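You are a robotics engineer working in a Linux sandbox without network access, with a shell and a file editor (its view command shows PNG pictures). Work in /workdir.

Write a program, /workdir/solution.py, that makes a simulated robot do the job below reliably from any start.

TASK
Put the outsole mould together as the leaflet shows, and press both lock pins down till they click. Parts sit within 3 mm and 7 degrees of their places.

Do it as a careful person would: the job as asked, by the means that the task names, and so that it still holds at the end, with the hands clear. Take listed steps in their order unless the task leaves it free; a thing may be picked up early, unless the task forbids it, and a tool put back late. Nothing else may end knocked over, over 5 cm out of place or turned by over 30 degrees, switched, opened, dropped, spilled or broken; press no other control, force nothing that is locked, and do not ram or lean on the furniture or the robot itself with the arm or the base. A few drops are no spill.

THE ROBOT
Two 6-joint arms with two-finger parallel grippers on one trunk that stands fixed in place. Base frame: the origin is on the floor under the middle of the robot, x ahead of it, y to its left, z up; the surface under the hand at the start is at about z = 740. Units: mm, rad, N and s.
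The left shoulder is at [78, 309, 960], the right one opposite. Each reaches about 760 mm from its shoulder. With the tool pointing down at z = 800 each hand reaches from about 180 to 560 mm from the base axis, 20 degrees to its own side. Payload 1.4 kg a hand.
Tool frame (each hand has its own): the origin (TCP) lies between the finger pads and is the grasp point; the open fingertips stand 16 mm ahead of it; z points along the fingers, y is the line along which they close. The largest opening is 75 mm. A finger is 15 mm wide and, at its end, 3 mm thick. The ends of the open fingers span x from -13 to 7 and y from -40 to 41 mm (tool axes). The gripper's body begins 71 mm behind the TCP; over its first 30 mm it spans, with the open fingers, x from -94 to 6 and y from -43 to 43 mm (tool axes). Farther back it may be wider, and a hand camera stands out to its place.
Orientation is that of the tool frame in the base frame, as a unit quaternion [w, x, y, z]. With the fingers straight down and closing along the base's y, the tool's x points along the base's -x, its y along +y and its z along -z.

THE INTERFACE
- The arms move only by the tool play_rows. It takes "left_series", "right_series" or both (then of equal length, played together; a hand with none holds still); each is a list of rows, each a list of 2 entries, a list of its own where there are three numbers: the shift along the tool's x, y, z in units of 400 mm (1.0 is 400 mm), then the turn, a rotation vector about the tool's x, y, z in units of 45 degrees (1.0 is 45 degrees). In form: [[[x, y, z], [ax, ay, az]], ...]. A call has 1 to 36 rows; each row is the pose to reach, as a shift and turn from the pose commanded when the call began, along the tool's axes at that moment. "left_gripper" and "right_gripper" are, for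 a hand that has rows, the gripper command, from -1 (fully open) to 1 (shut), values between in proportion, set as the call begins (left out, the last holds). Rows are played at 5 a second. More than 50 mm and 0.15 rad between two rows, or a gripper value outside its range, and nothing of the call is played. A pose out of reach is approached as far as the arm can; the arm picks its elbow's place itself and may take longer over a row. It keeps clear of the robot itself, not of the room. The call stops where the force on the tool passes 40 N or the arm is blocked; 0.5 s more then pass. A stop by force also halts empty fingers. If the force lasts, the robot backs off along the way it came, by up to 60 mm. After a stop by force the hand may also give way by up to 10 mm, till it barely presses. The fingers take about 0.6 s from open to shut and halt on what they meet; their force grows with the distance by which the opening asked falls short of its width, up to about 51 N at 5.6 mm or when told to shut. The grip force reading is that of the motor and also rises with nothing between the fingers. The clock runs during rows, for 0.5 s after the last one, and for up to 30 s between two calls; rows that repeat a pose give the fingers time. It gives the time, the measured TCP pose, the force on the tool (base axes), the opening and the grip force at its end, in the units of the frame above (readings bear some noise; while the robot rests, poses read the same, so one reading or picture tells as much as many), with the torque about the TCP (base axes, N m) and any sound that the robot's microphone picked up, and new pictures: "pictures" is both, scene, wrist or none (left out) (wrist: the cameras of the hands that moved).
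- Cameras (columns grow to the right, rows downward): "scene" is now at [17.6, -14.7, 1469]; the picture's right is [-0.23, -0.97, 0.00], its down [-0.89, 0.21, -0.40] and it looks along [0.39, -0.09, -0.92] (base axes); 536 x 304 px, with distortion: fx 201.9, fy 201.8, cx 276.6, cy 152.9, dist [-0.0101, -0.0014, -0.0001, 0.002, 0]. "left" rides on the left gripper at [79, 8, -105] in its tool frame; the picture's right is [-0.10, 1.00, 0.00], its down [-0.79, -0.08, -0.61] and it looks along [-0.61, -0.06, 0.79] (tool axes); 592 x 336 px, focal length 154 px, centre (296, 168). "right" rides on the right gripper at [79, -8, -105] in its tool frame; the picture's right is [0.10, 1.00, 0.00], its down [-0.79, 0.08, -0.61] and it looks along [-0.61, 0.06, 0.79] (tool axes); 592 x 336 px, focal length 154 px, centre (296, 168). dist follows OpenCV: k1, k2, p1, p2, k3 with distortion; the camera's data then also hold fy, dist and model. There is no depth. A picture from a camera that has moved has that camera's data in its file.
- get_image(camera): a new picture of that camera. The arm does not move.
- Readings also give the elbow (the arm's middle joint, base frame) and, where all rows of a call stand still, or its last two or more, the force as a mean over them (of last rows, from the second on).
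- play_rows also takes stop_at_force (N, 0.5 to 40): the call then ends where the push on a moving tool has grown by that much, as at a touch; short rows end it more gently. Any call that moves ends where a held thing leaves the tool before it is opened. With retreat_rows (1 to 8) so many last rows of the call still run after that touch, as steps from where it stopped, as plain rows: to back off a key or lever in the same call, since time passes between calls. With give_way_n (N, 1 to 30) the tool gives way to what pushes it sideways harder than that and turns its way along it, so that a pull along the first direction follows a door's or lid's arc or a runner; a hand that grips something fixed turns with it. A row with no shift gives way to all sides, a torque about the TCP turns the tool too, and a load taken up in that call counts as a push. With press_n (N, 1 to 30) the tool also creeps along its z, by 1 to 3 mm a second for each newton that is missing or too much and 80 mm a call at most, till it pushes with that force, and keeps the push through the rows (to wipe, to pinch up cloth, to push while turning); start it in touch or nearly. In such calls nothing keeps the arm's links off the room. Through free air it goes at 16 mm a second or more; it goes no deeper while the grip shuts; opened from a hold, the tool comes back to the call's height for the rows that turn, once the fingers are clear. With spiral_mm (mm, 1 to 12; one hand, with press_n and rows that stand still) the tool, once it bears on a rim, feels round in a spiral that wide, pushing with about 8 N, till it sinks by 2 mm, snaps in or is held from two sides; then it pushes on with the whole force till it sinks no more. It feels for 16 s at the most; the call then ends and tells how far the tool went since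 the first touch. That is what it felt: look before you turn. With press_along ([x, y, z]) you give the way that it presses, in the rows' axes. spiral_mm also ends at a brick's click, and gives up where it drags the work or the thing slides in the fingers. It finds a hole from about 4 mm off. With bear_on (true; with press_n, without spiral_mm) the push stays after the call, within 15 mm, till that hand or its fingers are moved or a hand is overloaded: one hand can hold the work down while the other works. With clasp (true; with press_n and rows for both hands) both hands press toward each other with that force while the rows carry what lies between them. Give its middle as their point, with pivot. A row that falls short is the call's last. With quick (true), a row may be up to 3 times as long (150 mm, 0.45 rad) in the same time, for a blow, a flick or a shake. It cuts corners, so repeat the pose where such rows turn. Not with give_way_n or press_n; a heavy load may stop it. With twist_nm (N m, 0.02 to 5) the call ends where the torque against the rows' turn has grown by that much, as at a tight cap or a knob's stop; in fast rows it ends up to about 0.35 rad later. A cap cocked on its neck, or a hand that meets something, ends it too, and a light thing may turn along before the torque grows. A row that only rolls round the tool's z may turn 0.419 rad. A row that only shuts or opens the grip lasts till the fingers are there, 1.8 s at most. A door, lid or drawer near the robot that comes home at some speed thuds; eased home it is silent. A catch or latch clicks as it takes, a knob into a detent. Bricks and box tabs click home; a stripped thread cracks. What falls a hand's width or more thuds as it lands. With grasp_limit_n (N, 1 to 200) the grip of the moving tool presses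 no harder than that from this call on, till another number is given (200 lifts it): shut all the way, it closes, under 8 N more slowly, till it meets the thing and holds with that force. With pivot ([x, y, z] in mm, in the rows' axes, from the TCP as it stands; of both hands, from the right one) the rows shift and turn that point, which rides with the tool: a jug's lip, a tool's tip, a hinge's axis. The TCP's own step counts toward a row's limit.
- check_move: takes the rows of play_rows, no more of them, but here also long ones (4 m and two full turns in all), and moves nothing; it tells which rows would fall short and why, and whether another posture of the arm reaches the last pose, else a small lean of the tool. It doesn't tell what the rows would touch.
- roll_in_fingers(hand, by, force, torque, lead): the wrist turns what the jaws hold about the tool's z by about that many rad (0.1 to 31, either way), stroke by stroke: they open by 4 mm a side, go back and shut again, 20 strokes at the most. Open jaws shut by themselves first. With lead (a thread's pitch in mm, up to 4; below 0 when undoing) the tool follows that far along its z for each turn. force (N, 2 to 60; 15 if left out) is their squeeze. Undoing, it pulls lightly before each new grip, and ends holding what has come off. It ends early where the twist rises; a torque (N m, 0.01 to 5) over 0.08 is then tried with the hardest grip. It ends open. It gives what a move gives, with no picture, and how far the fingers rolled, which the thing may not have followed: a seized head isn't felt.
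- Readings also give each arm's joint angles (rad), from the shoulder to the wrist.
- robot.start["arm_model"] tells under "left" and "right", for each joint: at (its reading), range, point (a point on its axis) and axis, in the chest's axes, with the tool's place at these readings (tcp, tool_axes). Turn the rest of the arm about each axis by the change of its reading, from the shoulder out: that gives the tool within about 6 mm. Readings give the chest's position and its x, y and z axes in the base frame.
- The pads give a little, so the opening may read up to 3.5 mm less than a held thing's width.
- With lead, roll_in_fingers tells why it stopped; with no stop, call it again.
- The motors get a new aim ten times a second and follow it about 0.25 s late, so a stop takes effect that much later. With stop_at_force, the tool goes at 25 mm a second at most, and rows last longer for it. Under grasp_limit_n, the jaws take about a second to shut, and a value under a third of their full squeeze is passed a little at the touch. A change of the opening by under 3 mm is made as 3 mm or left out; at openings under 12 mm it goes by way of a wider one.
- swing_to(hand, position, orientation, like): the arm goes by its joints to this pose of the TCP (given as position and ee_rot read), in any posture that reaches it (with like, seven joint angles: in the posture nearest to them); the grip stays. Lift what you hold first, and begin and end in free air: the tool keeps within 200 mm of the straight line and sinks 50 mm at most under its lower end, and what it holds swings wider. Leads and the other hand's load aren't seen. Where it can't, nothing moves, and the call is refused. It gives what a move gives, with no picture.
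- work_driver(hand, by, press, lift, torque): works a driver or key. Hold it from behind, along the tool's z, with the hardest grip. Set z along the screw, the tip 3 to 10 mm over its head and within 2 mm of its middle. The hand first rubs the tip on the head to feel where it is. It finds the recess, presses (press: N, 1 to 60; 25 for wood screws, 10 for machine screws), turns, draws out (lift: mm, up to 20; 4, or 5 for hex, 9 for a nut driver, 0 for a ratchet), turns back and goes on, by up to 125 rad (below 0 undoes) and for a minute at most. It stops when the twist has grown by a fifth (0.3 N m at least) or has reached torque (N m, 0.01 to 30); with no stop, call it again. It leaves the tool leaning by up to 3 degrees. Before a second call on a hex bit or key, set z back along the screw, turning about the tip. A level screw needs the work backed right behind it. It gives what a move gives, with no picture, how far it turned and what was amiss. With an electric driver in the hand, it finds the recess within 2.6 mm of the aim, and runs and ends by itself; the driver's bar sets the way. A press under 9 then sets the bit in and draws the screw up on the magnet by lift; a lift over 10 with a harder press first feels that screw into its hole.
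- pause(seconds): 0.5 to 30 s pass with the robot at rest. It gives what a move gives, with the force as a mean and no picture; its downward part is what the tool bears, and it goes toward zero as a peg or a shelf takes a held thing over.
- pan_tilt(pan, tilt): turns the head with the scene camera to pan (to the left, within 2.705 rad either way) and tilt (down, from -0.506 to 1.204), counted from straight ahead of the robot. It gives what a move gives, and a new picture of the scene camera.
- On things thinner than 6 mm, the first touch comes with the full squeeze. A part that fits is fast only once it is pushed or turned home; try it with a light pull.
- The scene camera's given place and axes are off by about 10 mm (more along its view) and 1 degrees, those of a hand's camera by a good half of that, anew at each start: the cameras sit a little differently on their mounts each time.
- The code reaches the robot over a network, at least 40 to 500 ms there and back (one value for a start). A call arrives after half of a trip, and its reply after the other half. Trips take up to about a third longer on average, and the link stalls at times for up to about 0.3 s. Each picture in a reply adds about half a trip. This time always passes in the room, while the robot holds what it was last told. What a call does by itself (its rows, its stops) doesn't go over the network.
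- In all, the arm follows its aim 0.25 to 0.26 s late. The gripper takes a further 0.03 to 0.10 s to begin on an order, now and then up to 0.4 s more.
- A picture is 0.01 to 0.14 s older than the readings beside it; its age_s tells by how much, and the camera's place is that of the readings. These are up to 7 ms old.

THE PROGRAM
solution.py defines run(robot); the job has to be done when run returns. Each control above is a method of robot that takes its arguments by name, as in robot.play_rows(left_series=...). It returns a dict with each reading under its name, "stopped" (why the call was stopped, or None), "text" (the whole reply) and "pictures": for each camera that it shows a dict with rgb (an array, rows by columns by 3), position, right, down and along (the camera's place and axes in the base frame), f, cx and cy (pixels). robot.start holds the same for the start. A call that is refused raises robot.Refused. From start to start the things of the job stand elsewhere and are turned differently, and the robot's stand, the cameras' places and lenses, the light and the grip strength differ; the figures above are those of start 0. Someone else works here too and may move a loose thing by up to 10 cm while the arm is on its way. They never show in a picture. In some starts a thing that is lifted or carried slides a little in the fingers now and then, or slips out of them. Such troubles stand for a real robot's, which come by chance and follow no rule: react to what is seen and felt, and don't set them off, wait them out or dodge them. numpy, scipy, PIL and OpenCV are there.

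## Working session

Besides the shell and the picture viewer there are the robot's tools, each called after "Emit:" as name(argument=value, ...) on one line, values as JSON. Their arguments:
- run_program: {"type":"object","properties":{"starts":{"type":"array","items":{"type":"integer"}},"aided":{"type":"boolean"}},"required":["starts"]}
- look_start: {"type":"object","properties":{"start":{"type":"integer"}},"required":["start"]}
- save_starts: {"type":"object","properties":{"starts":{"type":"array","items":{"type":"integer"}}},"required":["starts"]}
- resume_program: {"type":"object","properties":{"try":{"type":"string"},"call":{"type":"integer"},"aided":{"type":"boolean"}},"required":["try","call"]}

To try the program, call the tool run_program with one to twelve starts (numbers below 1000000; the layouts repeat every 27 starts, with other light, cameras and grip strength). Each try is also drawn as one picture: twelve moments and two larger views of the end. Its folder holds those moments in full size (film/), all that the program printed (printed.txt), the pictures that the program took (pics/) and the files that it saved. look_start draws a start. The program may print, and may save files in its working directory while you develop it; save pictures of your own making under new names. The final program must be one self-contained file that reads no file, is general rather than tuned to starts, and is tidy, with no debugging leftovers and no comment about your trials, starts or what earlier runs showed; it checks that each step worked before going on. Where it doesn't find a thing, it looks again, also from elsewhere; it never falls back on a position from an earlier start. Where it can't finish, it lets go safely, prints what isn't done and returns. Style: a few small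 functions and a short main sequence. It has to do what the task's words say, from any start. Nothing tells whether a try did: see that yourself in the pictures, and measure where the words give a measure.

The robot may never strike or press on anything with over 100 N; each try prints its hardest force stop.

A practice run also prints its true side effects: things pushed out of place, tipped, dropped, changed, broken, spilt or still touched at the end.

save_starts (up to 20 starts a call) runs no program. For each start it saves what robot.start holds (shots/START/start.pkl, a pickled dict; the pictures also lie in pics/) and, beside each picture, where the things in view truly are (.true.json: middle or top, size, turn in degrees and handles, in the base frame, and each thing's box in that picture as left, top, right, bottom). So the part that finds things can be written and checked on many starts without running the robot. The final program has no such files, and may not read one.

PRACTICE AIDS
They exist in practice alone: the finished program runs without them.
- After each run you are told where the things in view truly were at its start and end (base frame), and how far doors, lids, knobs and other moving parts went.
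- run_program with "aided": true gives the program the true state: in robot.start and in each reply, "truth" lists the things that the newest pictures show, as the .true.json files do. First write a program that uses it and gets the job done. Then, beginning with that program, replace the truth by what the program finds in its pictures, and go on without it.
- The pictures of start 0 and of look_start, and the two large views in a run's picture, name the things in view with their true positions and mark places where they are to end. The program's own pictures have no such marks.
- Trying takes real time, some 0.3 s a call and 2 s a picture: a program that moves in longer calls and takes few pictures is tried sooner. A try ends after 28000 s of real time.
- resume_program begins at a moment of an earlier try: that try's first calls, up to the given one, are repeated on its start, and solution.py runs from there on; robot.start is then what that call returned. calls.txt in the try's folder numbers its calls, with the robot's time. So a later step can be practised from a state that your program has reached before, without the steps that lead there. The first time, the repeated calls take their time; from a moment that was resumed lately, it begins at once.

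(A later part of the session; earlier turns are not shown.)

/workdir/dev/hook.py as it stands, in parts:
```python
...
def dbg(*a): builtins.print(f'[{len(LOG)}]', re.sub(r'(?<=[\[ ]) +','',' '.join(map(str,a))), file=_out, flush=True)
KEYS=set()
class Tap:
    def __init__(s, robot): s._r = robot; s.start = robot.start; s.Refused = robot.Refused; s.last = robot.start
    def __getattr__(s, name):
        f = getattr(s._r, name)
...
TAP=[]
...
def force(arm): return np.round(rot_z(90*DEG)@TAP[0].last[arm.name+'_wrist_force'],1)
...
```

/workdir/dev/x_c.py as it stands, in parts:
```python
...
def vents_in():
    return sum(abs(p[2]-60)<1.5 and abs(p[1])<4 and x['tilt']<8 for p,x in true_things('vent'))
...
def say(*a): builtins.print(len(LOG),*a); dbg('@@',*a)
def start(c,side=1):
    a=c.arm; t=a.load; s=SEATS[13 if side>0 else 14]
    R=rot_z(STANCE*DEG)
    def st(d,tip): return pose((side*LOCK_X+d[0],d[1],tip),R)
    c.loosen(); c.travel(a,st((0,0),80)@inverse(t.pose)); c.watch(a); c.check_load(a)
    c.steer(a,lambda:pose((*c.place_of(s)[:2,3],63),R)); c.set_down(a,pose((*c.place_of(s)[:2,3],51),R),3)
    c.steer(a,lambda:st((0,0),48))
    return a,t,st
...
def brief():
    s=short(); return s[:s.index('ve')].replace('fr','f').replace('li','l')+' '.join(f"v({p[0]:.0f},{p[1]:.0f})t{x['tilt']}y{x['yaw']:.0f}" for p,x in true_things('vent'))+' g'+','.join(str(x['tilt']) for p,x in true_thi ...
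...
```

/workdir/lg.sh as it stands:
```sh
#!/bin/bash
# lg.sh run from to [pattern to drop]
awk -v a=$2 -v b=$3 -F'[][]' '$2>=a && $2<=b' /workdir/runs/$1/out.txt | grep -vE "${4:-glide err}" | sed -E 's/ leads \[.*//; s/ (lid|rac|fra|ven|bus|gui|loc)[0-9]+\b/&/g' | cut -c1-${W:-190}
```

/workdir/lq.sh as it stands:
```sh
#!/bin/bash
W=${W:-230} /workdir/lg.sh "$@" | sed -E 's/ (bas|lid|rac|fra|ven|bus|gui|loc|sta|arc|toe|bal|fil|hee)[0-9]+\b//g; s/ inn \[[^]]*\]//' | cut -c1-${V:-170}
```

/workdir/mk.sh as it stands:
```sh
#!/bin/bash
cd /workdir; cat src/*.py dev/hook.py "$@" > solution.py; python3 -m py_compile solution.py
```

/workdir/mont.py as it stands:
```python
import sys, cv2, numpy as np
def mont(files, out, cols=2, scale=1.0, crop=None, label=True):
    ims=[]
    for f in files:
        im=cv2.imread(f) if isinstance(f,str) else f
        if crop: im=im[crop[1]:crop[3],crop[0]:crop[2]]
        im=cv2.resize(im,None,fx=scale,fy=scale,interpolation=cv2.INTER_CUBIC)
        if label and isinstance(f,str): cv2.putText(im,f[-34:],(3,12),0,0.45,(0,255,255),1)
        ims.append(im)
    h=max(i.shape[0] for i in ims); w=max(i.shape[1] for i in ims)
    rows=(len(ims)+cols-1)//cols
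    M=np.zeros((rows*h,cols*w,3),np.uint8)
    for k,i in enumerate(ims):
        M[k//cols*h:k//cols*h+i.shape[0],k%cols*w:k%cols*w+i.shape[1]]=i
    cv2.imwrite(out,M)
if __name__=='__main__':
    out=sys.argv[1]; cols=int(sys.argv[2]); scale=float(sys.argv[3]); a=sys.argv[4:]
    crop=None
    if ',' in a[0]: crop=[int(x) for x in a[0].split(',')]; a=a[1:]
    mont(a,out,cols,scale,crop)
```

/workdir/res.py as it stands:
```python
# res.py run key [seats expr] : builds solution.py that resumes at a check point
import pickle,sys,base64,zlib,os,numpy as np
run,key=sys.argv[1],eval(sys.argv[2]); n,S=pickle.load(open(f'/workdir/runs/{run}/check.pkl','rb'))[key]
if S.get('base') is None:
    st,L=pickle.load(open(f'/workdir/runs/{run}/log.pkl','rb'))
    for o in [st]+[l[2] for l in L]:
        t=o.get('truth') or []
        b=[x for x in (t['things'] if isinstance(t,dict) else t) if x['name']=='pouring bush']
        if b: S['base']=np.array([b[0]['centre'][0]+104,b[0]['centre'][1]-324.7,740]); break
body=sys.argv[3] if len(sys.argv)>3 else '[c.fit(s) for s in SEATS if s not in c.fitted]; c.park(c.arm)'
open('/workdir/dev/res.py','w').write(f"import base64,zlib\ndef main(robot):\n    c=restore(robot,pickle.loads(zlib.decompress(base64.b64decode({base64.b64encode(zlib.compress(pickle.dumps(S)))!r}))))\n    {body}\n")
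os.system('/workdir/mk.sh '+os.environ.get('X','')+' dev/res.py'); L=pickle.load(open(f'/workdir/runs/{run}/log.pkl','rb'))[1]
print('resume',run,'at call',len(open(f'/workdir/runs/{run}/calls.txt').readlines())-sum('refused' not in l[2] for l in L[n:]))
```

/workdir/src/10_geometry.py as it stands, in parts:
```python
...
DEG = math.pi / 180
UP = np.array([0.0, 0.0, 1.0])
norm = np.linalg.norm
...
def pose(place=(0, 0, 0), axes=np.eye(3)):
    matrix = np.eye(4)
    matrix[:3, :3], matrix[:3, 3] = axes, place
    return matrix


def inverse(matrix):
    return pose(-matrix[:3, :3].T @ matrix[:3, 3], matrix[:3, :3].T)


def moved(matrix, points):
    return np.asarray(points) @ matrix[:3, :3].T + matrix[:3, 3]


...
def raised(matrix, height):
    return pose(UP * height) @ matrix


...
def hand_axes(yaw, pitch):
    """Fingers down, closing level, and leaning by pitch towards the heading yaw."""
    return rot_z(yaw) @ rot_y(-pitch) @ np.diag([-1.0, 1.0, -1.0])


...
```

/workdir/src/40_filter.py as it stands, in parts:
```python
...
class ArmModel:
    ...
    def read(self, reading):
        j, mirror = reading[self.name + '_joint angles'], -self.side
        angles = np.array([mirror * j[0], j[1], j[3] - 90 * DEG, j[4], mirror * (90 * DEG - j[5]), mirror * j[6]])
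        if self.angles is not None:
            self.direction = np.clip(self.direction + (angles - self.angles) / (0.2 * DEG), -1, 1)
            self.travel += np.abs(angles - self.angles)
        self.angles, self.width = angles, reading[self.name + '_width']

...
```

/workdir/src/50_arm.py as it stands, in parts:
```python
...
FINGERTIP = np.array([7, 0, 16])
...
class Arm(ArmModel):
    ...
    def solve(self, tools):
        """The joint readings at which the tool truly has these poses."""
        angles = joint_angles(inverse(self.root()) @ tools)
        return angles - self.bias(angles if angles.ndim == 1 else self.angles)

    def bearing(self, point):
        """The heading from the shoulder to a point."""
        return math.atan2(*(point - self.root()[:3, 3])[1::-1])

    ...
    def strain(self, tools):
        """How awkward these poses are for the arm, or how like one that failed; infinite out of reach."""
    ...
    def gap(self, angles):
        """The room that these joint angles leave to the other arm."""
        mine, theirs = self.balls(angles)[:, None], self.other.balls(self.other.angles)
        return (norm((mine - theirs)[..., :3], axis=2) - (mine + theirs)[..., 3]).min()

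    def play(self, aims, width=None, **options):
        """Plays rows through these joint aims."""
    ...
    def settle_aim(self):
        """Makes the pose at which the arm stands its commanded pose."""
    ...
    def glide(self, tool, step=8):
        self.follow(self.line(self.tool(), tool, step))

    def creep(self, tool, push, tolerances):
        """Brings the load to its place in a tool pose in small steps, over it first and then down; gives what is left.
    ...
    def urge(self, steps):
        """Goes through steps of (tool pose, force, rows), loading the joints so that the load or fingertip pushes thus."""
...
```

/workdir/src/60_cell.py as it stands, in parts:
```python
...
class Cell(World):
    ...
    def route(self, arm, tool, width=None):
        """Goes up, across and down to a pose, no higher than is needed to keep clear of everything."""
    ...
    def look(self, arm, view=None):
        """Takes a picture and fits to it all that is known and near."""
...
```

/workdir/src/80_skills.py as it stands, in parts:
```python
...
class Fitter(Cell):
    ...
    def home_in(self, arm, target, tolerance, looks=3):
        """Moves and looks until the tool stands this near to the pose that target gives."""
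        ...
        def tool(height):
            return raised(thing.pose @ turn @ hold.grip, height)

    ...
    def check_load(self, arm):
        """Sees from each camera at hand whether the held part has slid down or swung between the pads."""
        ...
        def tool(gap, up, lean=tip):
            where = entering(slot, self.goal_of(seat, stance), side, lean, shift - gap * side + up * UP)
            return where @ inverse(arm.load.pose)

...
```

```bash
cd /workdir; for r in 075_start14 073_start0 074_start15 074_start17 075_start10; do echo "## $r"; n=$(grep '===== 10' runs/$r/out.txt | head -1 | sed 's/\[\([0-9]*\)\].*/\1/'); V=200 ./lq.sh $r $((n-22)) $((n-1)) 'glide|slid' | tail -12; python3 tl.py $r $((n-12)) $((n-5)) 'lid|guide|frame' | cut -c1-150; done
```

```text
## 075_start14
[457]  urge lag [-0.7 -0.6 1.5] [-0.3 -0. 0.1] F [0.2 -0.8 4.5] lid [-0.7 -0.8 49.5] up [-0. 0.3] yaw 0.1 err [-0. 0.1 -0.5] 
[459] look r [146. -46. 174.] q3 0.1 | lid [-0.4 -0.4 51.1] up [-0. 0.6] yaw 0.1 err [0.3 0.5 1.1]
[460] look l [5. -4. 80.] q3 -0.4 | lid [-0.3 -0.2 50.4] up [-0.1 -0.1] yaw 0.2 err [0.4 0.5 0.4]
[460] == sunk True [-0.3 -0.2 0.4] true err [0.4 0.5 0.4] yaw 0 tilt 1
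[462]  creep 1 [-0.1 0.1 -2.3] lid [-0.6 -0.3 50.4] up [-0. -0.] yaw 0.2 err [-0.9 0.4 0.4] 
[463] look r [147. -46. 173.] q3 0.1 | lid [-0.7 -0.4 50.6] up [-0. 0.2] yaw 0.2 err [-1. 0.4 0.6]
[464] look l [5. -5. 80.] q3 -0.4 | lid [-0.2 -0.3 50.5] up [-0.1 -0.2] yaw 0.1 err [-0.5 0.4 0.5]
[464] == steered lid [-0.2 -0.3 50.5] up [-0.1 -0.2] yaw 0.1 err [-0.5 0.4 0.5] 
[465]  creep 1 [-0.2 -0.3 0.5] lid [-0.4 -0.2 50.5] up [-0. -0.2] yaw 0.1 err [-0.7 0.5 0.5] 
[466]  grip 45.8 moved [0.2 -0.1 -0. ] w 45.6 T [4.8 -4.5 80. ]
[469] look r [147. -46. 173.] q3 0.1 | 
[470] look l [5. -4. 109.] q3 -0.5 | 
461 play_ l 2 F(-2,-4,-3)   fra(0,-1,39)y0t0 lid(0,-1,65)y0t1 gui(-94,-1,40)y-34t2 gui(94,0,40)y-41t1
462 swing l 0 F(-0,0,0)   fra(0,-1,39)y0t0 lid(0,-1,65)y0t1 gui(-94,-1,40)y-34t2 gui(94,0,40)y-41t1
463 play_ r 1 F(0,-1,1)   fra(0,-1,39)y0t0 lid(0,-1,65)y0t1 gui(-94,-1,40)y-34t2 gui(94,0,40)y-41t1
464 play_ l 1 F(-2,-2,-1)   fra(0,-1,39)y0t0 lid(0,-1,65)y0t1 gui(-94,-1,40)y-34t2 gui(94,0,40)y-41t1
465 swing l 0 F(0,0,0)   fra(0,-1,39)y0t0 lid(0,-1,65)y0t1 gui(-94,-1,40)y-34t2 gui(94,0,40)y-41t1
466 play_ l 5 F(-0,0,0)   fra(0,-1,39)y0t0 lid(0,-1,65)y0t0 gui(-94,-1,40)y-34t2 gui(94,0,40)y-41t1
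467 play_ l 5 F(-0,-2,-3)   fra(0,-1,39)y0t0 lid(0,-1,65)y0t0 gui(-94,-1,40)y-34t2 gui(94,0,40)y-41t1
468 swing l 0 F(1,0,1)   fra(0,-1,39)y0t0 lid(0,-1,65)y0t0 gui(-94,-1,40)y-34t2 gui(94,0,40)y-41t1
## 073_start0
[556]  urge lag [0.4 -1.3 1.2] [-0.4 -0.1 0. ] F [1.6 -6.1 4.6] lid [0.5 -1.5 49.1] up [-0.1 0.4] yaw 0.0 err [0.2 -0.7 -0.9] 
[558] look l [-150. -31. 178.] q3 0.1 | lid [-0.1 -0.4 50.5] up [-0. -1.1] yaw 0.0 err [-0.4 0.1 0.5]
[559] look r [5. -4. 80.] q3 -0.3 | lid [0.4 0.6 49.7] up [0.1 -0.8] yaw 0.2 err [0.1 1.2 -0.3]
[559] == sunk True [0.4 0.6 -0.3] true err [0.1 1.2 -0.3] yaw 0 tilt 0
[561]  creep 1 [0.1 -0.1 0.4] lid [0.1 -1.1 52.6] up [-0. 0.2] yaw 0.2 err [-0.2 0.7 -1.4] 
[562] look l [-150. -31. 177.] q3 0.1 | lid [0.1 -1.3 52.9] up [-0.1 0.3] yaw 0.1 err [-0.2 0.6 -1.1]
[563] look r [5. -4. 82.] q3 -0.3 | lid [0.4 -0.1 52.4] up [0.1 0.3] yaw 0.2 err [0.2 1.7 -1.6]
[563] == steered lid [0.4 -0.1 52.4] up [0.1 0.3] yaw 0.2 err [0.2 1.7 -1.6] 
[565]  creep 2 [0.1 0.4 -0.5] lid [0.3 -0.1 49.4] up [0.1 0.1] yaw 0.2 err [0.1 1.6 -1.6] 0.1,0.4,50
[566]  grip 45.8 moved [0. 0. 0.] w 45.8 T [5.4 -4.3 79.5]
[569] look l [-150. -32. 177.] q3 0.1 | 
[570] look r [6. -6. 109.] q3 -0.3 | 
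561 swing r 0 F(2,-4,-2)   fra(0,-1,39)y0t0 lid(0,-2,69)y0t1 gui(-94,-1,40)y-11t2 gui(94,-1,40)y-11t3
562 play_ l 1 F(1,-0,1)   fra(0,-1,39)y0t0 lid(0,-2,69)y0t1 gui(-94,-1,40)y-11t2 gui(94,-1,40)y-11t3
563 play_ r 1 F(1,-2,-2)   fra(0,-1,39)y0t0 lid(0,-2,69)y0t1 gui(-94,-1,40)y-11t2 gui(94,-1,40)y-11t3
564 play_ r 2 F(0,-1,-1)   fra(0,-1,39)y0t0 lid(0,-2,66)y0t1 gui(-94,-1,40)y-11t2 gui(94,-1,40)y-11t3
565 swing r 0 F(2,-2,-1)   fra(0,-1,39)y0t0 lid(0,-2,66)y0t1 gui(-94,-1,40)y-11t2 gui(94,-1,40)y-11t3
566 play_ r 5 F(1,-2,-1)   fra(0,-1,39)y0t0 lid(0,-2,65)y0t0 gui(-94,-1,40)y-11t2 gui(94,-1,40)y-11t3
567 play_ r 5 F(1,-0,-1)   fra(0,-1,39)y0t0 lid(0,-2,65)y0t0 gui(-94,-1,40)y-11t2 gui(94,-1,40)y-11t3
568 swing r 0 F(2,-3,0)   fra(0,-1,39)y0t0 lid(0,-2,65)y0t0 gui(-94,-1,40)y-11t2 gui(94,-1,40)y-11t3
## 074_start15
[528] look l [-147. -50. 176.] q3 0.1 | lid [0.8 -1.4 51. ] up [-0.2 -0.1] yaw -0.1 err [-1.5 -0.6 0. ]
[529] look r [5. -5. 80.] q3 -0.4 | lid [0.4 0. 50.7] up [-0.4 -0.1] yaw -0.1 err [-2. 0.7 -0.3]
[529] == sunk True [0.4 0. 0.7] true err [-2. 0.7 -0.3] yaw 0 tilt 1
[533]  creep 3 [-0.8 -0.1 0.9] lid [-0.5 -0.1 53.5] up [0. 0.1] yaw -0.0 err [-2.8 0.7 0.5] 0.2,1.0,54 -0.8,-0.1,54
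[534] look l [-147. -50. 176.] q3 0.1 | lid [-0.5 -0.5 53.6] up [0.1 0.6] yaw 0.2 err [-2.8 0.4 0.6]
[535] look r [5. -5. 82.] q3 -0.4 | lid [0.6 -0.9 52.6] up [0.1 0.7] yaw 0.2 err [-1.7 1. -0.4]
[535] == steered lid [0.6 -0.9 52.6] up [0.1 0.7] yaw 0.2 err [-1.7 1. -0.4] 
[541]  creep 6 [-0.2 0.2 0.2] lid [-0. -0. 49.3] up [-0.1 -0. ] yaw 0.0 err [-1.3 0.7 -0.7] -0.3,1.0,52 -0.2,1.6,51 -1.0,0.8,51 -0.1,1.0,51 -0.2,0.2,50F0.7
[542]  grip 45.8 moved [0.3 0.4 0.9] w 45.8 T [5.1 -4.4 79. ]
[545] look l [-147. -51. 176.] q3 0.1 | 
[546] look r [6. -7. 107.] q3 -0.5 | 
537 play_ r 2 F(-3,5,-2)   fra(1,-1,39)y0t0 lid(1,0,66)y0t1 gui(-93,0,40)y-34t2 gui(95,0,40)y-11t2
538 play_ r 2 F(-4,6,-1)   fra(1,-1,39)y0t0 lid(1,0,66)y0t1 gui(-93,0,40)y-34t1 gui(95,0,40)y-11t1
539 play_ r 2 F(-4,6,-1)   fra(1,-1,39)y0t0 lid(1,0,65)y0t1 gui(-93,0,40)y-34t1 gui(95,0,40)y-11t1
540 play_ r 2 F(-3,5,-0)   fra(1,-1,39)y0t0 lid(1,-1,65)y0t1 gui(-93,0,40)y-34t1 gui(95,0,40)y-11t1
541 swing r 0 F(-0,-1,-0)   fra(1,-1,39)y0t0 lid(1,-1,65)y0t1 gui(-93,0,40)y-34t1 gui(95,0,40)y-11t1
542 play_ r 5 F(-0,-0,1)   fra(1,-1,39)y0t0 lid(1,-1,65)y0t0 gui(-93,0,40)y-34t1 gui(95,0,40)y-11t1
543 play_ r 5 F(-1,2,-2)   fra(1,-1,39)y0t0 lid(1,-1,65)y0t0 gui(-93,0,40)y-34t1 gui(95,0,40)y-11t1
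544 swing r 0 F(-2,2,0)   fra(1,-1,39)y0t0 lid(1,-1,65)y0t0 gui(-93,0,40)y-34t1 gui(95,0,40)y-11t1
## 074_start17
[461] look r [142. -56. 178.] q3 0.5 | lid [-1.3 -1.7 51. ] up [-0.1 1.4] yaw 0.0 err [-0.7 -0.5 -0. ]
[462] look l [4. -6. 78.] q3 -0.4 | lid [-1. -1.4 51.3] up [-0.1 0.8] yaw 0.1 err [-0.3 -0.5 0.3]
[462] == sunk True [-1. -1.4 1.3] true err [-0.3 -0.5 0.3] yaw 0 tilt 2
[467]  creep 4 [0.7 0.1 1.2] lid [-0.5 -1.5 52.3] up [0.2 0.4] yaw 0.1 err [-0.7 0.3 0.3] -1.0,0.2,52 0.9,0.3,56 0.7,0.1,54
[468] look r [143. -56. 177.] q3 0.5 | lid [-0.4 -1.9 52.3] up [0.2 1.5] yaw -0.0 err [-0.7 0.2 0.3]
[469] look l [5. -5. 78.] q3 -0.4 | lid [-0.2 -0.6 51.5] up [0.2 0.4] yaw 0.1 err [-0.5 1.3 -0.5]
[469] == steered lid [-0.2 -0.6 51.5] up [0.2 0.4] yaw 0.1 err [-0.5 1.3 -0.5] 
[475]  creep 6 [-0.1 0.1 0.6] lid [0.2 -0. 50.5] up [-0.1 -0. ] yaw 0.0 err [-0.2 0.7 0.5] 0.9,1.0,52 0.7,0.5,51 0.5,0.4,51F0.7 0.3,0.5,51 -0.1,0.1,51F0.7
[476]  grip 45.7 moved [0. 0. 0.] w 45.6 T [5.2 -5. 77.5]
[479] look r [143. -57. 177.] q3 0.5 | 
[480] look l [5. -6. 105.] q3 -0.4 | 
471 play_ l 2 F(4,3,-4)   fra(0,-1,39)y0t0 lid(0,-1,65)y0t1 gui(-94,0,40)y-34t0 gui(94,0,40)y-57t1
472 play_ l 2 F(0,0,-2)   fra(0,-1,39)y0t0 lid(0,-1,65)y0t1 gui(-94,0,40)y-34t0 gui(94,0,40)y-57t1
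473 play_ l 2 F(-2,-2,-1)   fra(0,-1,39)y0t0 lid(0,-1,65)y0t1 gui(-94,0,40)y-34t0 gui(94,0,40)y-57t1
474 play_ l 2 F(-2,-3,-2)   fra(0,-1,39)y0t0 lid(0,-1,65)y0t1 gui(-94,0,40)y-34t0 gui(94,0,40)y-57t1
475 swing l 0 F(0,-0,-2)   fra(0,-1,39)y0t0 lid(0,-1,65)y0t1 gui(-94,0,40)y-34t0 gui(94,0,40)y-57t1
476 play_ l 5 F(-1,-1,0)   fra(0,-1,39)y0t0 lid(0,-1,65)y0t0 gui(-94,0,40)y-34t0 gui(94,0,40)y-57t1
477 play_ l 5 F(-2,-1,-2)   fra(0,-1,39)y0t0 lid(0,-1,65)y0t0 gui(-94,0,40)y-34t0 gui(94,0,40)y-57t1
478 swing l 0 F(-0,1,-1)   fra(0,-1,39)y0t0 lid(0,-1,65)y0t0 gui(-94,0,40)y-34t0 gui(94,0,40)y-57t1
## 075_start10
[821]  urge lag [-0.6 -0.1 0.9] [-0.1 0.2 0.1] F [2.2 1.5 4.1] lid [-0.8 -0.2 48.9] up [0.2 0.1] yaw 0.1 err [-1. -0.4 -1.1] 
[823] look r [140. -52. 169.] q3 0.2 | lid [-0.7 0.3 50. ] up [0.1 -0.1] yaw 0.1 err [-1. 0. 0.]
[824] look l [5. -4. 85.] q3 -0.4 | lid [0.2 0.3 50.5] up [0.1 -0.6] yaw 0.2 err [-0.1 -0.1 0.5]
[824] == sunk True [0.2 0.3 0.5] true err [-0.1 -0.1 0.5] yaw 0 tilt 0
[826]  creep 1 [0.4 0.3 0.1] lid [-0.1 -1.1 51.4] up [0.3 0.2] yaw 0.1 err [-0.3 -0.3 0.4] 
[827] look r [142. -52. 169.] q3 0.2 | lid [0. -1.5 51.2] up [0.6 1.5] yaw 0.1 err [-0.1 -0.4 0.2]
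[828] look l [5. -5. 85.] q3 -0.4 | lid [0.3 -0.7 50.5] up [0.4 0.3] yaw 0.2 err [0.1 0.1 -0.5]
[828] == steered lid [0.3 -0.7 50.5] up [0.4 0.3] yaw 0.2 err [0.1 0.1 -0.5] 
[829]  creep 1 [0.3 -0.7 0.5] lid [0.5 -1. 50. ] up [0.3 0.4] yaw 0.2 err [0.3 -0.1 -1. ] 
[830]  grip 45.6 moved [-0.1 0.2 0.5] w 45.5 T [5.4 -4.7 84.8]
[833] look r [142. -52. 169.] q3 0.2 | 
[834] look l [4. -6. 114.] q3 -0.5 | 
825 play_ l 2 F(-5,-6,-4)   fra(-1,-1,39)y0t0 lid(0,0,67)y0t1 gui(-94,0,40)y-34t180 gui(94,0,40)y-34t0
826 swing l 0 F(-1,-2,-2)   fra(-1,-1,39)y0t0 lid(0,-1,66)y0t1 gui(-94,0,40)y-34t179 gui(94,-1,40)y-34t1
827 play_ r 1 F(1,1,1)   fra(-1,-1,39)y0t0 lid(0,-1,66)y0t1 gui(-94,0,40)y-34t179 gui(94,-1,40)y-34t1
828 play_ l 1 F(-0,-0,1)   fra(-1,-1,39)y0t0 lid(0,-1,66)y0t1 gui(-94,0,40)y-34t179 gui(94,-1,40)y-34t1
829 swing l 0 F(0,1,1)   fra(-1,-1,39)y0t0 lid(0,-1,66)y0t1 gui(-94,0,40)y-34t179 gui(94,-1,40)y-34t1
830 play_ l 5 F(-1,0,0)   fra(-1,-1,39)y0t0 lid(0,-2,65)y0t0 gui(-94,0,40)y-34t180 gui(94,-1,40)y-34t1
831 play_ l 5 F(-1,-2,-2)   fra(-1,-1,39)y0t0 lid(0,-2,65)y0t0 gui(-94,0,40)y-34t180 gui(94,-1,40)y-34t1
832 swing l 0 F(3,3,1)   fra(-1,-1,39)y0t0 lid(0,-2,65)y0t0 gui(-94,0,40)y-34t180 gui(94,-1,40)y-34t1
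```

```bash
cd /workdir; cp -r src src_bak8; cat > dev/x_d.py <<'EOF'
exec_=None
def bear_tool(b,spot,pitch=25):
    axes=hand_axes(b.bearing(np.array(spot,float)),pitch*DEG)
    return lambda z: pose((*spot[:2],z)-axes@FINGERTIP,axes)
def bear(b,tool,F):
    touch,f=tool(57),np.zeros(3); b.urge([(touch,f,5)])
    while f[2]>-F:
        drift=(b.tool()-touch)[:3,3]
        touch,before,f=raised(touch,drift[2]),f,f-5*UP-drift*(.25,.25,0)
        b.urge([(touch,before,1),(touch,f,3)])
    return touch,f
def unbear(b,tool,touch,f):
    b.urge([(touch,f,1),(b.tool(),0*UP,1+int(norm(f)/5))]); b.settle_aim(); b.glide(tool(64))
def held(c,ways,F=30,spot=(-5,-18,58)):
    a,t,st=start(c); b=a.other; tool=bear_tool(b,spot)
    say('gap',b.gap(b.solve(tool(58))),b.strain(tool(58)))
    c.route(b,tool(85),0); b.settle_aim(); c.look(b); c.home_in(b,lambda:tool(65),1)
    for k,w in enumerate(ways):
        d=np.array([*w,0.])/norm(w)
        a.urge([(st(2*d,47.5)@inverse(t.pose),3*d,6)]); say(k,w,'pushed',brief())
        a.urge([(st(1.5*d,48)@inverse(t.pose),0*d,2)])
        touch,f=bear(b,tool,F); say(k,'bearing',brief(),force(b),np.round(moved(b.tool(),FINGERTIP),1))
        if k==0: c.look(b); c.look(a)
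        a.urge([(st(1.5*d,41)@inverse(t.pose),-1.5*UP,8)]); say(k,'down  ',brief(),force(a),force(b))
        a.settle_aim(); unbear(b,tool,touch,f); say(k,'free  ',brief())
        if vents_in()==0: break
        a.creep(st((0,0),41)@inverse(t.pose),2,(.7,.7,2))
        a.creep(st((0,0),48)@inverse(t.pose),10,(9,9,1.2)); c.check_load(a); say(k,'lifted',brief())
EOF
cat dev/x_c.py dev/x_d.py > dev/x_e.py; X=dev/x_e.py python3 res.py 075_start14 "('thread',13)" "held(c,[(0,1),(1,0),(0,-1),(-1,0),(1,1),(-1,-1),(0,1),(1,0),(0,-1),(-1,0)])"
```

```text
resume 075_start14 at call 650
```

Emit:
resume_program(try="075_start14", call=650, aided=true)

```text
start 14: the program ran to its end; ended at 1455 s after 98 calls; force stops 0; side effects: md lid is still touched; md lock0 is still touched; picture: runs/078_start14/film.png
truly, at the start (base frame, mm): heel tread plate middle [378.0, -275.0, 752.0], turned 41.0 degrees; arch tread plate middle [460.0, -121.0, 747.0], turned -156.0 degrees; ball tread plate middle [527.0, -187.0, 747.0], turned -165.0 degrees; toe tread plate middle [617.0, -355.0, 747.0], turned -85.0 degrees; size stamp middle [470.0, -232.0, 750.0], turned -168.0 degrees; heel filler middle [662.0, 129.0, 745.0], turned 74.0 degrees; mould frame middle [424.0, 82.0, 751.0], turned -100.0 degrees; mould lid middle [526.0, 306.0, 755.0], turned 3.0 degrees; guide pin middle [617.0, 385.0, 782.0], turned -90.0 degrees; air vent middle [403.0, 385.0, 776.0], turned -90.0 degrees; guide pin middle [577.0, 385.0, 782.0], turned -90.0 degrees; air vent middle [369.0, 385.0, 776.0], turned -90.0 degrees; pouring bush middle [443.0, 385.0, 779.0], turned -90.0 degrees; lock pin middle [733.0, 386.0, 750.0], turned -66.0 degrees; lock pin middle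 [446.0, 439.0, 750.0], turned -51.0 degrees; yellow sandal middle [427.0, 645.0, 760.0], turned -5.0 degrees
truly, at the end (base frame, mm): mould frame middle [547.0, 60.0, 779.0], turned -90.0 degrees; mould lid middle [548.0, 59.0, 805.0], turned -90.0 degrees; guide pin middle [548.0, 153.0, 780.0], turned -124.0 degrees; air vent middle [415.0, -9.0, 747.0], turned 62.0 degrees; guide pin middle [548.0, -34.0, 780.0], turned -124.0 degrees; air vent middle [728.0, 71.0, 750.0], turned 141.0 degrees; pouring bush middle [548.0, 95.0, 803.0], turned -166.0 degrees; lock pin middle [548.0, -61.0, 819.0], turned -159.0 degrees; mould leaflet middle [832.0, 72.0, 873.0], turned -101.0 degrees
truly, parts that move: shoe box lid flap turns from 90 (shut) to 0 (open) degrees: 0 at the start, 0 to 0 on the way, 0 at the end
38 gap 19.80044883448994 0.573217172773117
57 0 (0, 1) pushed lo(119,3,51)t1 f(0,0) l(0,1) v(59,1)t0y-133 v(-66,0)t0y-163 g0,3
65 0 bearing lo(119,2,51)t1 f(0,0) l(0,1) v(59,1)t0y-133 v(-66,0)t0y-164 g0,3 [ -5.6 -10.8  31.3] [-10.1 -28.8  50.3]
68 0 down   lo(119,2,43)t0 f(0,0) l(0,1) v(59,1)t0y-133 v(-66,0)t0y-164 g0,3 [ 1.  -3.2  2.1] [-5.3 -9.7 31.9]
72 0 free   lo(119,2,42)t1 f(0,0) l(0,1) v(59,2)t0y-133 v(-66,1)t0y-164 g1,3
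88 0 lifted lo(120,2,49)t0 f(0,0) l(0,1) v(69,-132)t90y62 v(-11,181)t117y141 g0,3
89 1 (1, 0) pushed lo(121,1,48)t1 f(0,0) l(1,1) v(69,-132)t90y62 v(-11,181)t117y141 g2,3
e: the left arm fell short: stopped in row 4 (left hand): the arm was blocked (hand on something outside); the commanded pose is now the measured one
```

```bash
cd /workdir; V=200 ./lq.sh 078_start14 38 98 | grep -v '@@' | cut -c1-200 | head -70; python3 tl.py 078_start14 64 88 'vent|lock|lid|frame|guide' 548.3,60.3,740 | cut -c1-230
```

```text
[38] look r [123. -8. 111.] q3 0.3 | lock pin [118.3 -0.6 46.9] up [0.3 -0.5] yaw 119.9 err [-0.9 0.2 -1.1]
[38] == steered lock pin [118.3 -0.6 46.9] up [0.3 -0.5] yaw 119.9 err [-0.9 0.2 -1.1] 
[41] look l [-6. -20. 102.] q3 -0.4 | lock pin [118.2 -0.3 47. ] up [0.6 -0.9] yaw 119.9 err [-0.8 0.2 -1. ]
[46] look l [-5. -18. 92.] q3 -0.4 | lock pin [118.2 -0.2 47. ] up [0.7 -1.1] yaw 119.9 err [-0.8 0.2 -1. ]
[51] look l [-5. -18. 92.] q3 -0.4 | lock pin [118.2 -0.2 46.9] up [0.7 -1.2] yaw 119.9 err [-0.8 0.2 -1.1]
[56] look l [-5. -18. 92.] q3 -0.4 | lock pin [118.2 -0.2 46.9] up [0.8 -1.3] yaw 119.9 err [-0.7 0.2 -1.1]
[57]  urge lag [0.9 2.5 1.8] [0.7 0. -0.3] F [2.1 -7.4 -0.3] lock pin [119.9 5.3 49.4] up [0. -0.7] yaw 119.7 err [0.6 2. -0.6] 
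[58]  urge lag [0.1 1.1 0.7] [0.3 -0. 0. ] F [0.4 -0.6 -1.6] lock pin [119.2 2.9 48.7] up [-0. -0.3] yaw 120.0 err [-0.2 0.8 -0.3] 
[59]  urge lag [1.3 1.6 17.6] [0.8 -0.4 -0. ] F [-2.2 -3.8 12. ] T [-3.9 -16.8 92.1] 
[60]  urge lag [-4.5 -8.4 -15.4] [-2.6 1.3 -0. ] F [0.4 1.4 6.6] T [-9.7 -26.8 76.7] 
[61]  urge lag [-4.8 -9. -1.2] [-1.8 0.9 0. ] F [1.1 -1.6 10.7] T [-9.9 -27.4 75.5] 
[62]  urge lag [-4.1 -8.9 -1.7] [-2.2 1.1 -0. ] F [-4.4 -8.1 18.7] T [-9.3 -27.2 73.8] 
[63]  urge lag [-4.5 -8.6 -0.3] [-1.8 0.9 0. ] F [-3.3 -4.9 28.7] T [-9.6 -26.9 73.5] 
[64]  urge lag [-4.6 -9.6 -4.1] [-2.6 1.3 0. ] F [-5.5 -10.1 29.9] T [-9.8 -28. 69.4] 
[65]  urge lag [-4.8 -10.2 -1.7] [-2. 1. 0.1] F [-5.6 -10.8 31.3] T [-10. -28.5 67.8] 
[66] look l [-10. -27. 76.] q3 -0.3 | lock pin [119.4 2.6 48.7] up [-0.1 -0.1] yaw 120.0 err [0. 0.6 -1.3]
[67] look r [121. -5. 113.] q3 0.2 | lock pin [117. 2.3 48.6] up [-0. -0.2] yaw 120.1 err [-2.3 0.2 -1.4]
[68]  urge lag [-1.9 0. -1.2] [0.3 0.3 0.4] F [1. -3.2 2.1] lock pin [116.7 1.8 39.9] up [0.3 -0.3] yaw 120.4 err [-2.4 -0.4 -2.1] 
[70]  urge lag [1.9 3.6 9.2] [1. -0.5 0. ] F [3.4 6.4 1.7] T [-7.8 -23.8 85. ] 
[84]  creep 12 [-0.3 0.5 -0.5] lock pin [117.1 0.1 40.9] up [0.5 0. ] yaw 120.4 err [-1.9 0.2 -1.1] -2.5,0.3,41 -1.9,0.2,40 -1.7,0.2,40 -1.6,0.4,41 -1.4,0.4,41F0.5 -1.6,0.7,41F0.9 -1.2,0.0,40F1.2 -1.1
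[86]  creep 2 [-1.7 1.4 -1.1] lock pin [117.4 1.1 46.3] up [0.5 -0.1] yaw 120.1 err [-2.6 -1. -1.7] -1.7,1.4,47
[87] look l [-4. -21. 79.] q3 -0.4 | lock pin [118.2 0.1 46.7] up [0.2 0.4] yaw 120.2 err [-2. -1.7 -1.3]
[88] look r [122. -6. 111.] q3 0.2 | lock pin [118. 0.8 46.6] up [0.1 0.4] yaw 120.0 err [-2.3 -1. -1.4]
[89]  urge lag [0.4 1.6 -0.7] [0.2 0. -0.1] F [-6. 3.3 -0.7] lock pin [121.4 1.8 46.8] up [0. -0.2] yaw 119.9 err [0. 0.7 -0.2] 
[90]  urge lag [-0.1 1.1 -1.2] [0.2 0.1 0.1] F [-0.6 0.9 -3. ] lock pin [120.3 1.3 46.8] up [0.1 -0.2] yaw 120.1 err [-1. 0.2 -0.2] 
[91]  urge lag [0.6 -3.8 1.2] [-0.8 -0.2 -0. ] F [0.9 -0.3 7. ] T [-4.6 -22.2 75.6] 
[92]  urge lag [0.6 -3. -0.1] [-0.8 -0.1 -0.2] F [-1.9 -8.8 8.7] T [-4.6 -21.3 75.5] 
[93]  urge lag [0.1 -3.9 -0.7] [-0.6 -0.1 -0.3] F [2.2 1. 13.1] T [-5.1 -22.3 74.7] 
[94]  urge lag [-0.1 -4.4 -1.4] [-1.4 0.2 -0.2] F [-2.4 -8.9 18.3] T [-5.3 -22.8 73.4] 
[95]  urge lag [-0.5 -5. -0.5] [-0.8 -0. -0.3] F [1.7 -2. 19. ] T [-5.7 -23.4 72.9] 
[96]  urge lag [-1.8 -7.5 -6.7] [-2. 0.6 -0.3] F [0.3 -4.3 29. ] T [-7. -25.9 66.2] 
[97] STOPPED stopped in row 4 (left hand): the arm was blocked (hand on something outside); the commanded pose is now the measured one
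[98] TROUBLE the left arm fell short: stopped in row 4 (left hand): the arm was blocked (hand on something outside); the commanded pose is now the measured one
[98] line 2117, in <lambda>
64 play_ l 4 F(-6,-10,30)   fra(0,-1,39)y0t0 lid(0,-0,65)y0t0 gui(-94,-1,40)y-33t0 ven(59,-0,60)y-43t0 gui(94,-0,40)y-36t3 ven(-66,-1,60)y-74t0 loc(119,1,81)y-67t1 loc(-379,-102,10)y39t90
65 play_ l 4 F(-6,-11,31)   fra(0,-1,39)y0t0 lid(0,-0,65)y0t0 gui(-94,-1,40)y-33t0 ven(59,-0,60)y-43t0 gui(94,-0,40)y-36t3 ven(-66,-1,60)y-74t0 loc(119,1,81)y-68t1 loc(-379,-102,10)y39t90
66 play_ l 1 F(-5,-9,31)   fra(0,-1,39)y0t0 lid(0,-0,65)y0t0 gui(-94,-1,40)y-33t0 ven(59,-0,60)y-43t0 gui(94,-0,40)y-36t3 ven(-66,-1,60)y-74t0 loc(119,1,81)y-68t1 loc(-379,-102,10)y39t90
67 play_ r 1 F(1,0,-1)   fra(0,-1,39)y0t0 lid(0,-0,65)y0t0 gui(-94,-1,40)y-33t0 ven(59,-0,60)y-43t0 gui(94,-0,40)y-36t3 ven(-66,-1,60)y-74t0 loc(119,1,81)y-68t1 loc(-379,-102,10)y39t90
68 play_ r 8 F(1,-3,2)   fra(0,-1,39)y0t0 lid(0,-0,65)y0t0 gui(-94,-1,40)y-33t0 ven(59,-0,60)y-43t0 gui(94,-0,40)y-35t3 ven(-66,-1,60)y-74t0 loc(119,1,73)y-67t0 loc(-379,-102,10)y39t90
69 swing r 0 F(-1,0,-0)   fra(0,-1,39)y0t0 lid(0,-0,65)y0t0 gui(-94,-1,40)y-33t0 ven(59,-0,60)y-43t0 gui(94,-0,40)y-35t3 ven(-66,-1,60)y-74t0 loc(119,1,73)y-67t0 loc(-379,-102,10)y39t90
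70 play_ l 8 F(3,6,2)   fra(0,-1,39)y0t0 lid(0,-0,65)y0t0 gui(-94,-1,40)y-33t0 ven(59,1,60)y-43t0 gui(94,-0,40)y-34t3 ven(-66,-0,60)y-74t0 loc(119,1,72)y-67t1 loc(-379,-102,10)y39t90
71 swing l 0 F(-1,-2,-1)   fra(0,-1,39)y0t0 lid(0,-0,65)y0t0 gui(-94,-1,40)y-33t0 ven(59,1,60)y-43t0 gui(94,-0,40)y-34t3 ven(-66,-0,60)y-74t0 loc(119,1,72)y-67t1 loc(-379,-102,10)y39t90
72 play_ l 2 F(-4,-8,4)   fra(0,-1,39)y0t0 lid(0,-0,65)y0t0 gui(-94,-0,40)y-34t1 ven(59,1,60)y-43t0 gui(94,-0,40)y-33t3 ven(-66,-0,60)y-74t0 loc(119,1,72)y-67t1 loc(-379,-102,10)y39t90
73 play_ r 2 F(-2,5,-2)   fra(0,-1,39)y0t0 lid(0,-1,65)y0t0 gui(-94,-1,40)y-34t0 ven(58,-1,60)y-43t0 gui(94,-1,40)y-33t0 ven(-56,49,77)y68t118 loc(119,-0,73)y-69t1 loc(-379,-102,10)y39t90
74 play_ r 2 F(-1,-0,-2)   fra(0,-1,39)y0t0 lid(0,-0,65)y0t0 gui(-94,-1,40)y-34t1 ven(58,-1,60)y-43t0 gui(94,-1,40)y-33t0 ven(-11,180,10)y231t117 loc(119,-0,73)y-69t1 loc(-379,-102,10)y39t90
75 play_ r 2 F(-1,0,-2)   fra(0,-1,39)y0t0 lid(0,-0,65)y0t0 gui(-94,-0,40)y-34t2 ven(58,-0,60)y-43t0 gui(94,-1,40)y-33t0 ven(-11,180,10)y231t117 loc(119,-0,73)y-69t1 loc(-379,-102,10)y39t90
76 play_ r 2 F(-1,0,-3)   fra(0,-1,39)y0t0 lid(0,-0,65)y0t0 gui(-94,-0,40)y-34t3 ven(57,-0,60)y-54t0 gui(94,-1,40)y-35t1 ven(-11,180,10)y231t117 loc(119,-1,73)y-69t1 loc(-379,-102,10)y39t90
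77 play_ r 2 F(-1,2,-3)   fra(0,-1,39)y0t0 lid(0,-0,65)y0t0 gui(-94,-0,40)y-34t3 ven(57,-0,60)y-54t0 gui(94,-1,40)y-35t1 ven(-11,180,10)y231t117 loc(119,-1,73)y-69t1 loc(-379,-102,10)y39t90
78 play_ r 2 F(-2,-1,-3)   fra(0,-1,39)y0t0 lid(0,-0,65)y0t0 gui(-94,-0,40)y-34t3 ven(57,-0,60)y-54t0 gui(94,-1,40)y-35t1 ven(-11,180,10)y231t117 loc(119,-1,73)y-69t1 loc(-379,-102,10)y39t90
79 play_ r 2 F(-3,4,-0)   fra(0,-1,39)y0t0 lid(0,-0,65)y0t0 gui(-94,-0,40)y-34t3 ven(58,-0,60)y-54t0 gui(94,-1,40)y-35t1 ven(-11,180,10)y231t117 loc(119,-1,73)y-69t1 loc(-379,-102,10)y39t90
80 play_ r 2 F(-4,4,-2)   fra(0,-1,39)y0t0 lid(0,-0,65)y0t0 gui(-94,-0,40)y-34t3 ven(58,-0,60)y-54t0 gui(94,-1,40)y-35t1 ven(-11,180,10)y231t117 loc(119,-1,73)y-69t1 loc(-379,-102,10)y39t90
81 play_ r 2 F(-3,4,-2)   fra(0,-1,39)y0t0 lid(0,-0,65)y0t0 gui(-94,-0,40)y-34t3 ven(58,-0,60)y-54t0 gui(94,-1,40)y-35t1 ven(-11,180,10)y231t117 loc(119,-1,73)y-69t1 loc(-379,-102,10)y39t90
82 play_ r 2 F(-3,2,-3)   fra(0,-1,39)y0t0 lid(0,-0,65)y0t0 gui(-94,-0,40)y-34t3 ven(58,-0,60)y-54t0 gui(94,-1,40)y-35t1 ven(-11,180,10)y231t117 loc(119,-1,73)y-69t1 loc(-379,-102,10)y39t90
83 play_ r 2 F(-5,2,-2)   fra(0,-1,39)y0t0 lid(0,-0,65)y0t0 gui(-94,-0,40)y-34t3 ven(58,-0,60)y-54t0 gui(94,-1,40)y-35t1 ven(-11,180,10)y231t117 loc(119,-1,73)y-69t1 loc(-379,-102,10)y39t90
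84 swing r 0 F(-1,-1,1)   fra(0,-1,39)y0t0 lid(0,-0,65)y0t0 gui(-94,-0,40)y-34t3 ven(58,-0,60)y-54t0 gui(94,-1,40)y-35t1 ven(-11,180,10)y231t117 loc(119,-1,73)y-69t1 loc(-379,-102,10)y39t90
85 play_ r 2 F(-1,3,-3)   fra(0,-1,39)y0t0 lid(0,-0,65)y0t0 gui(-94,-0,40)y-34t3 ven(58,-0,60)y-54t0 gui(94,-0,40)y-35t1 ven(-11,180,10)y231t117 loc(119,-0,79)y-69t0 loc(-379,-102,10)y39t90
86 swing r 0 F(-1,0,0)   fra(0,-1,39)y0t0 lid(0,-0,65)y0t0 gui(-94,-0,40)y-34t3 ven(58,1,60)y-54t0 gui(94,-0,40)y-35t1 ven(-11,180,10)y231t117 loc(120,1,79)y-69t0 loc(-379,-102,10)y39t90
87 play_ l 1 F(-4,-6,5)   fra(0,-1,39)y0t0 lid(0,-0,65)y0t0 gui(-94,-1,40)y-33t1 ven(89,-31,37)y196t52 gui(94,-0,40)y-37t2 ven(-11,180,10)y231t117 loc(120,1,79)y-69t0 loc(-379,-102,10)y39t90
88 play_ r 1 F(-1,1,-1)   fra(0,-1,39)y0t0 lid(0,-0,65)y1t0 gui(-94,-1,40)y-33t0 ven(69,-133,7)y152t90 gui(94,-0,40)y-33t3 ven(-11,180,10)y231t117 loc(120,1,79)y-69t0 loc(-379,-102,10)y39t90
```

```bash
cd /workdir; cat > dev/x_d.py <<'EOF'
def bear_tool(b,spot,pitch=20):
    axes=hand_axes(b.bearing(np.array(spot,float)),pitch*DEG)
    return lambda z: pose((*spot[:2],spot[2]+z)-axes@FINGERTIP,axes)
def bear(b,tool,F):
    touch,f=tool(-1),np.zeros(3); b.urge([(touch,f,5)])
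    with contextlib.suppress(Trouble):
      while f[2]>-F:
        drift=(b.tool()-touch)[:3,3]
        touch,before,f=raised(touch,drift[2]),f,f-4*UP-drift*(.25,.25,0)
        b.urge([(touch,before,1),(touch,f,3)])
    return touch,f
def unbear(b,tool,touch,f):
    b.urge([(touch,f,1),(b.tool(),0*UP,1+int(norm(f)/3))]); b.settle_aim(); b.glide(tool(10))
def held(c,ways,F=27,spot=(4,1,80)):
    a,t,st=start(c); b=a.other; tool=bear_tool(b,spot)
    say('gap',b.gap(b.solve(tool(0))),b.strain(tool(0)))
    c.route(b,tool(25),0); b.settle_aim(); c.look(b); c.home_in(b,lambda:tool(7),1)
    for k,w in enumerate(ways):
        d=np.array([*w,0.])/norm(w)
        a.creep(st(2.2*d,48.5)@inverse(t.pose),2.5,(.7,.7,1.5)); say(k,w,'pushed',brief())
        b.glide(tool(6)); b.glide(tool(6))
        touch,f=bear(b,tool,F); say(k,'bearing',brief(),force(b),np.round(moved(b.tool(),FINGERTIP),1))
        a.creep(st(0*d,47)@inverse(t.pose),1.5,(.7,.7,1.5)); say(k,'inward',brief())
        a.creep(st(0*d,38)@inverse(t.pose),3,(1,1,1)); say(k,'down  ',brief(),force(a),force(b))
        unbear(b,tool,touch,f); say(k,'free  ',brief())
        if vents_in()==0: break
        a.creep(st((0,0),48)@inverse(t.pose),10,(9,9,1.2)); c.check_load(a); say(k,'lifted',brief())
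EOF
cat dev/x_c.py dev/x_d.py > dev/x_e.py; X=dev/x_e.py python3 res.py 075_start14 "('thread',13)" "held(c,[(0,1),(1,0),(0,-1),(-1,0),(1,1),(-1,-1),(0,1),(1,0)])"
```

```text
resume 075_start14 at call 650
```

Emit:
resume_program(try="075_start14", call=650, aided=true)

```text
start 14: the program ran to its end; ended at 1396 s after 51 calls; force stops 0; side effects: md lid is still touched; md lock0 is still touched; picture: runs/079_start14/film.png
truly, at the start (base frame, mm): heel tread plate middle [378.0, -275.0, 752.0], turned 41.0 degrees; arch tread plate middle [460.0, -121.0, 747.0], turned -156.0 degrees; ball tread plate middle [527.0, -187.0, 747.0], turned -165.0 degrees; toe tread plate middle [617.0, -355.0, 747.0], turned -85.0 degrees; size stamp middle [470.0, -232.0, 750.0], turned -168.0 degrees; heel filler middle [662.0, 129.0, 745.0], turned 74.0 degrees; mould frame middle [424.0, 82.0, 751.0], turned -100.0 degrees; mould lid middle [526.0, 306.0, 755.0], turned 3.0 degrees; guide pin middle [617.0, 385.0, 782.0], turned -90.0 degrees; air vent middle [403.0, 385.0, 776.0], turned -90.0 degrees; guide pin middle [577.0, 385.0, 782.0], turned -90.0 degrees; air vent middle [369.0, 385.0, 776.0], turned -90.0 degrees; pouring bush middle [443.0, 385.0, 779.0], turned -90.0 degrees; lock pin middle [733.0, 386.0, 750.0], turned -66.0 degrees; lock pin middle [446.0, 439.0, 750.0], turned -51.0 degrees; yellow sandal middle [427.0, 645.0, 760.0], turned -5.0 degrees
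truly, at the end (base frame, mm): mould frame middle [546.0, 60.0, 779.0], turned -90.0 degrees; mould lid middle [546.0, 60.0, 805.0], turned -89.0 degrees; guide pin middle [547.0, 154.0, 780.0], turned -124.0 degrees; air vent middle [547.0, 2.0, 800.0], turned -133.0 degrees; guide pin middle [547.0, -34.0, 780.0], turned -130.0 degrees; air vent middle [546.0, 127.0, 800.0], turned -163.0 degrees; pouring bush middle [547.0, 96.0, 803.0], turned -165.0 degrees; lock pin middle [549.0, -59.0, 821.0], turned -159.0 degrees; lock pin middle [446.0, 439.0, 750.0], turned -51.0 degrees; mould leaflet middle [832.0, 72.0, 873.0], turned -101.0 degrees
truly, parts that move: shoe box lid flap turns from 90 (shut) to 0 (open) degrees: 0 at the start, 0 to 0 on the way, 0 at the end
29 gap 14.323499793041123 6.7718180845196425
39 0 (0, 1) pushed lo(119,2,51)t0 f(0,-1) l(0,-1) v(58,-0)t0y-133 v(-67,-1)t0y-163 g1,0
49 0 bearing lo(119,1,51)t0 f(0,-1) l(0,-1) v(58,-0)t0y-133 v(-67,-1)t0y-163 g1,0 [-4.  -6.4 27.1] [ 2.3 -5.  68.6]
: the right arm fell short: stopped in row 1 (left hand): the arm was blocked (hand on something outside); the commanded pose is now the measured one
```

```bash
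cd /workdir; python3 - <<'EOF'
s=open('dev/x_d.py').read()
a=s.index('def bear(b'); b=s.index('def held')
s=s[:a]+'''def bear(b,tool,F):
    b.urge([(tool(-1),0*UP,5)])
    b.play([b.aim]*20,press_n=F,press_along=list(-b.tool()[2,:3]),bear_on=True)
    dbg(TAP[0].last['text'][:300])
    return None,None
def unbear(b,tool,touch,f):
    b.settle_aim(); b.glide(tool(10))
'''+s[b:]
s=s.replace('F=27','F=25')
open('dev/x_d.py','w').write(s)
EOF
cat dev/x_c.py dev/x_d.py > dev/x_e.py; X=dev/x_e.py python3 res.py 075_start14 "('thread',13)" "held(c,[(0,1),(1,0),(0,-1),(-1,0),(1,1),(-1,-1),(0,1),(1,0)])"; python3 mont.py v/a.png 2 0.75 runs/079_start14/o00{2,3}*.jpg; ls runs/079_start14
```

```text
resume 075_start14 at call 650
calls.txt
check.pkl
film
film.png
kin.pkl
log.pkl
o0003.jpg
o0004.jpg
o0010.jpg
o0011.jpg
o0014.jpg
o0015.jpg
o0018.jpg
o0019.jpg
o0028.jpg
o0029.jpg
o0032.jpg
o0034.jpg
out.txt
pics
printed.txt
snap.pkl
solution.py
```

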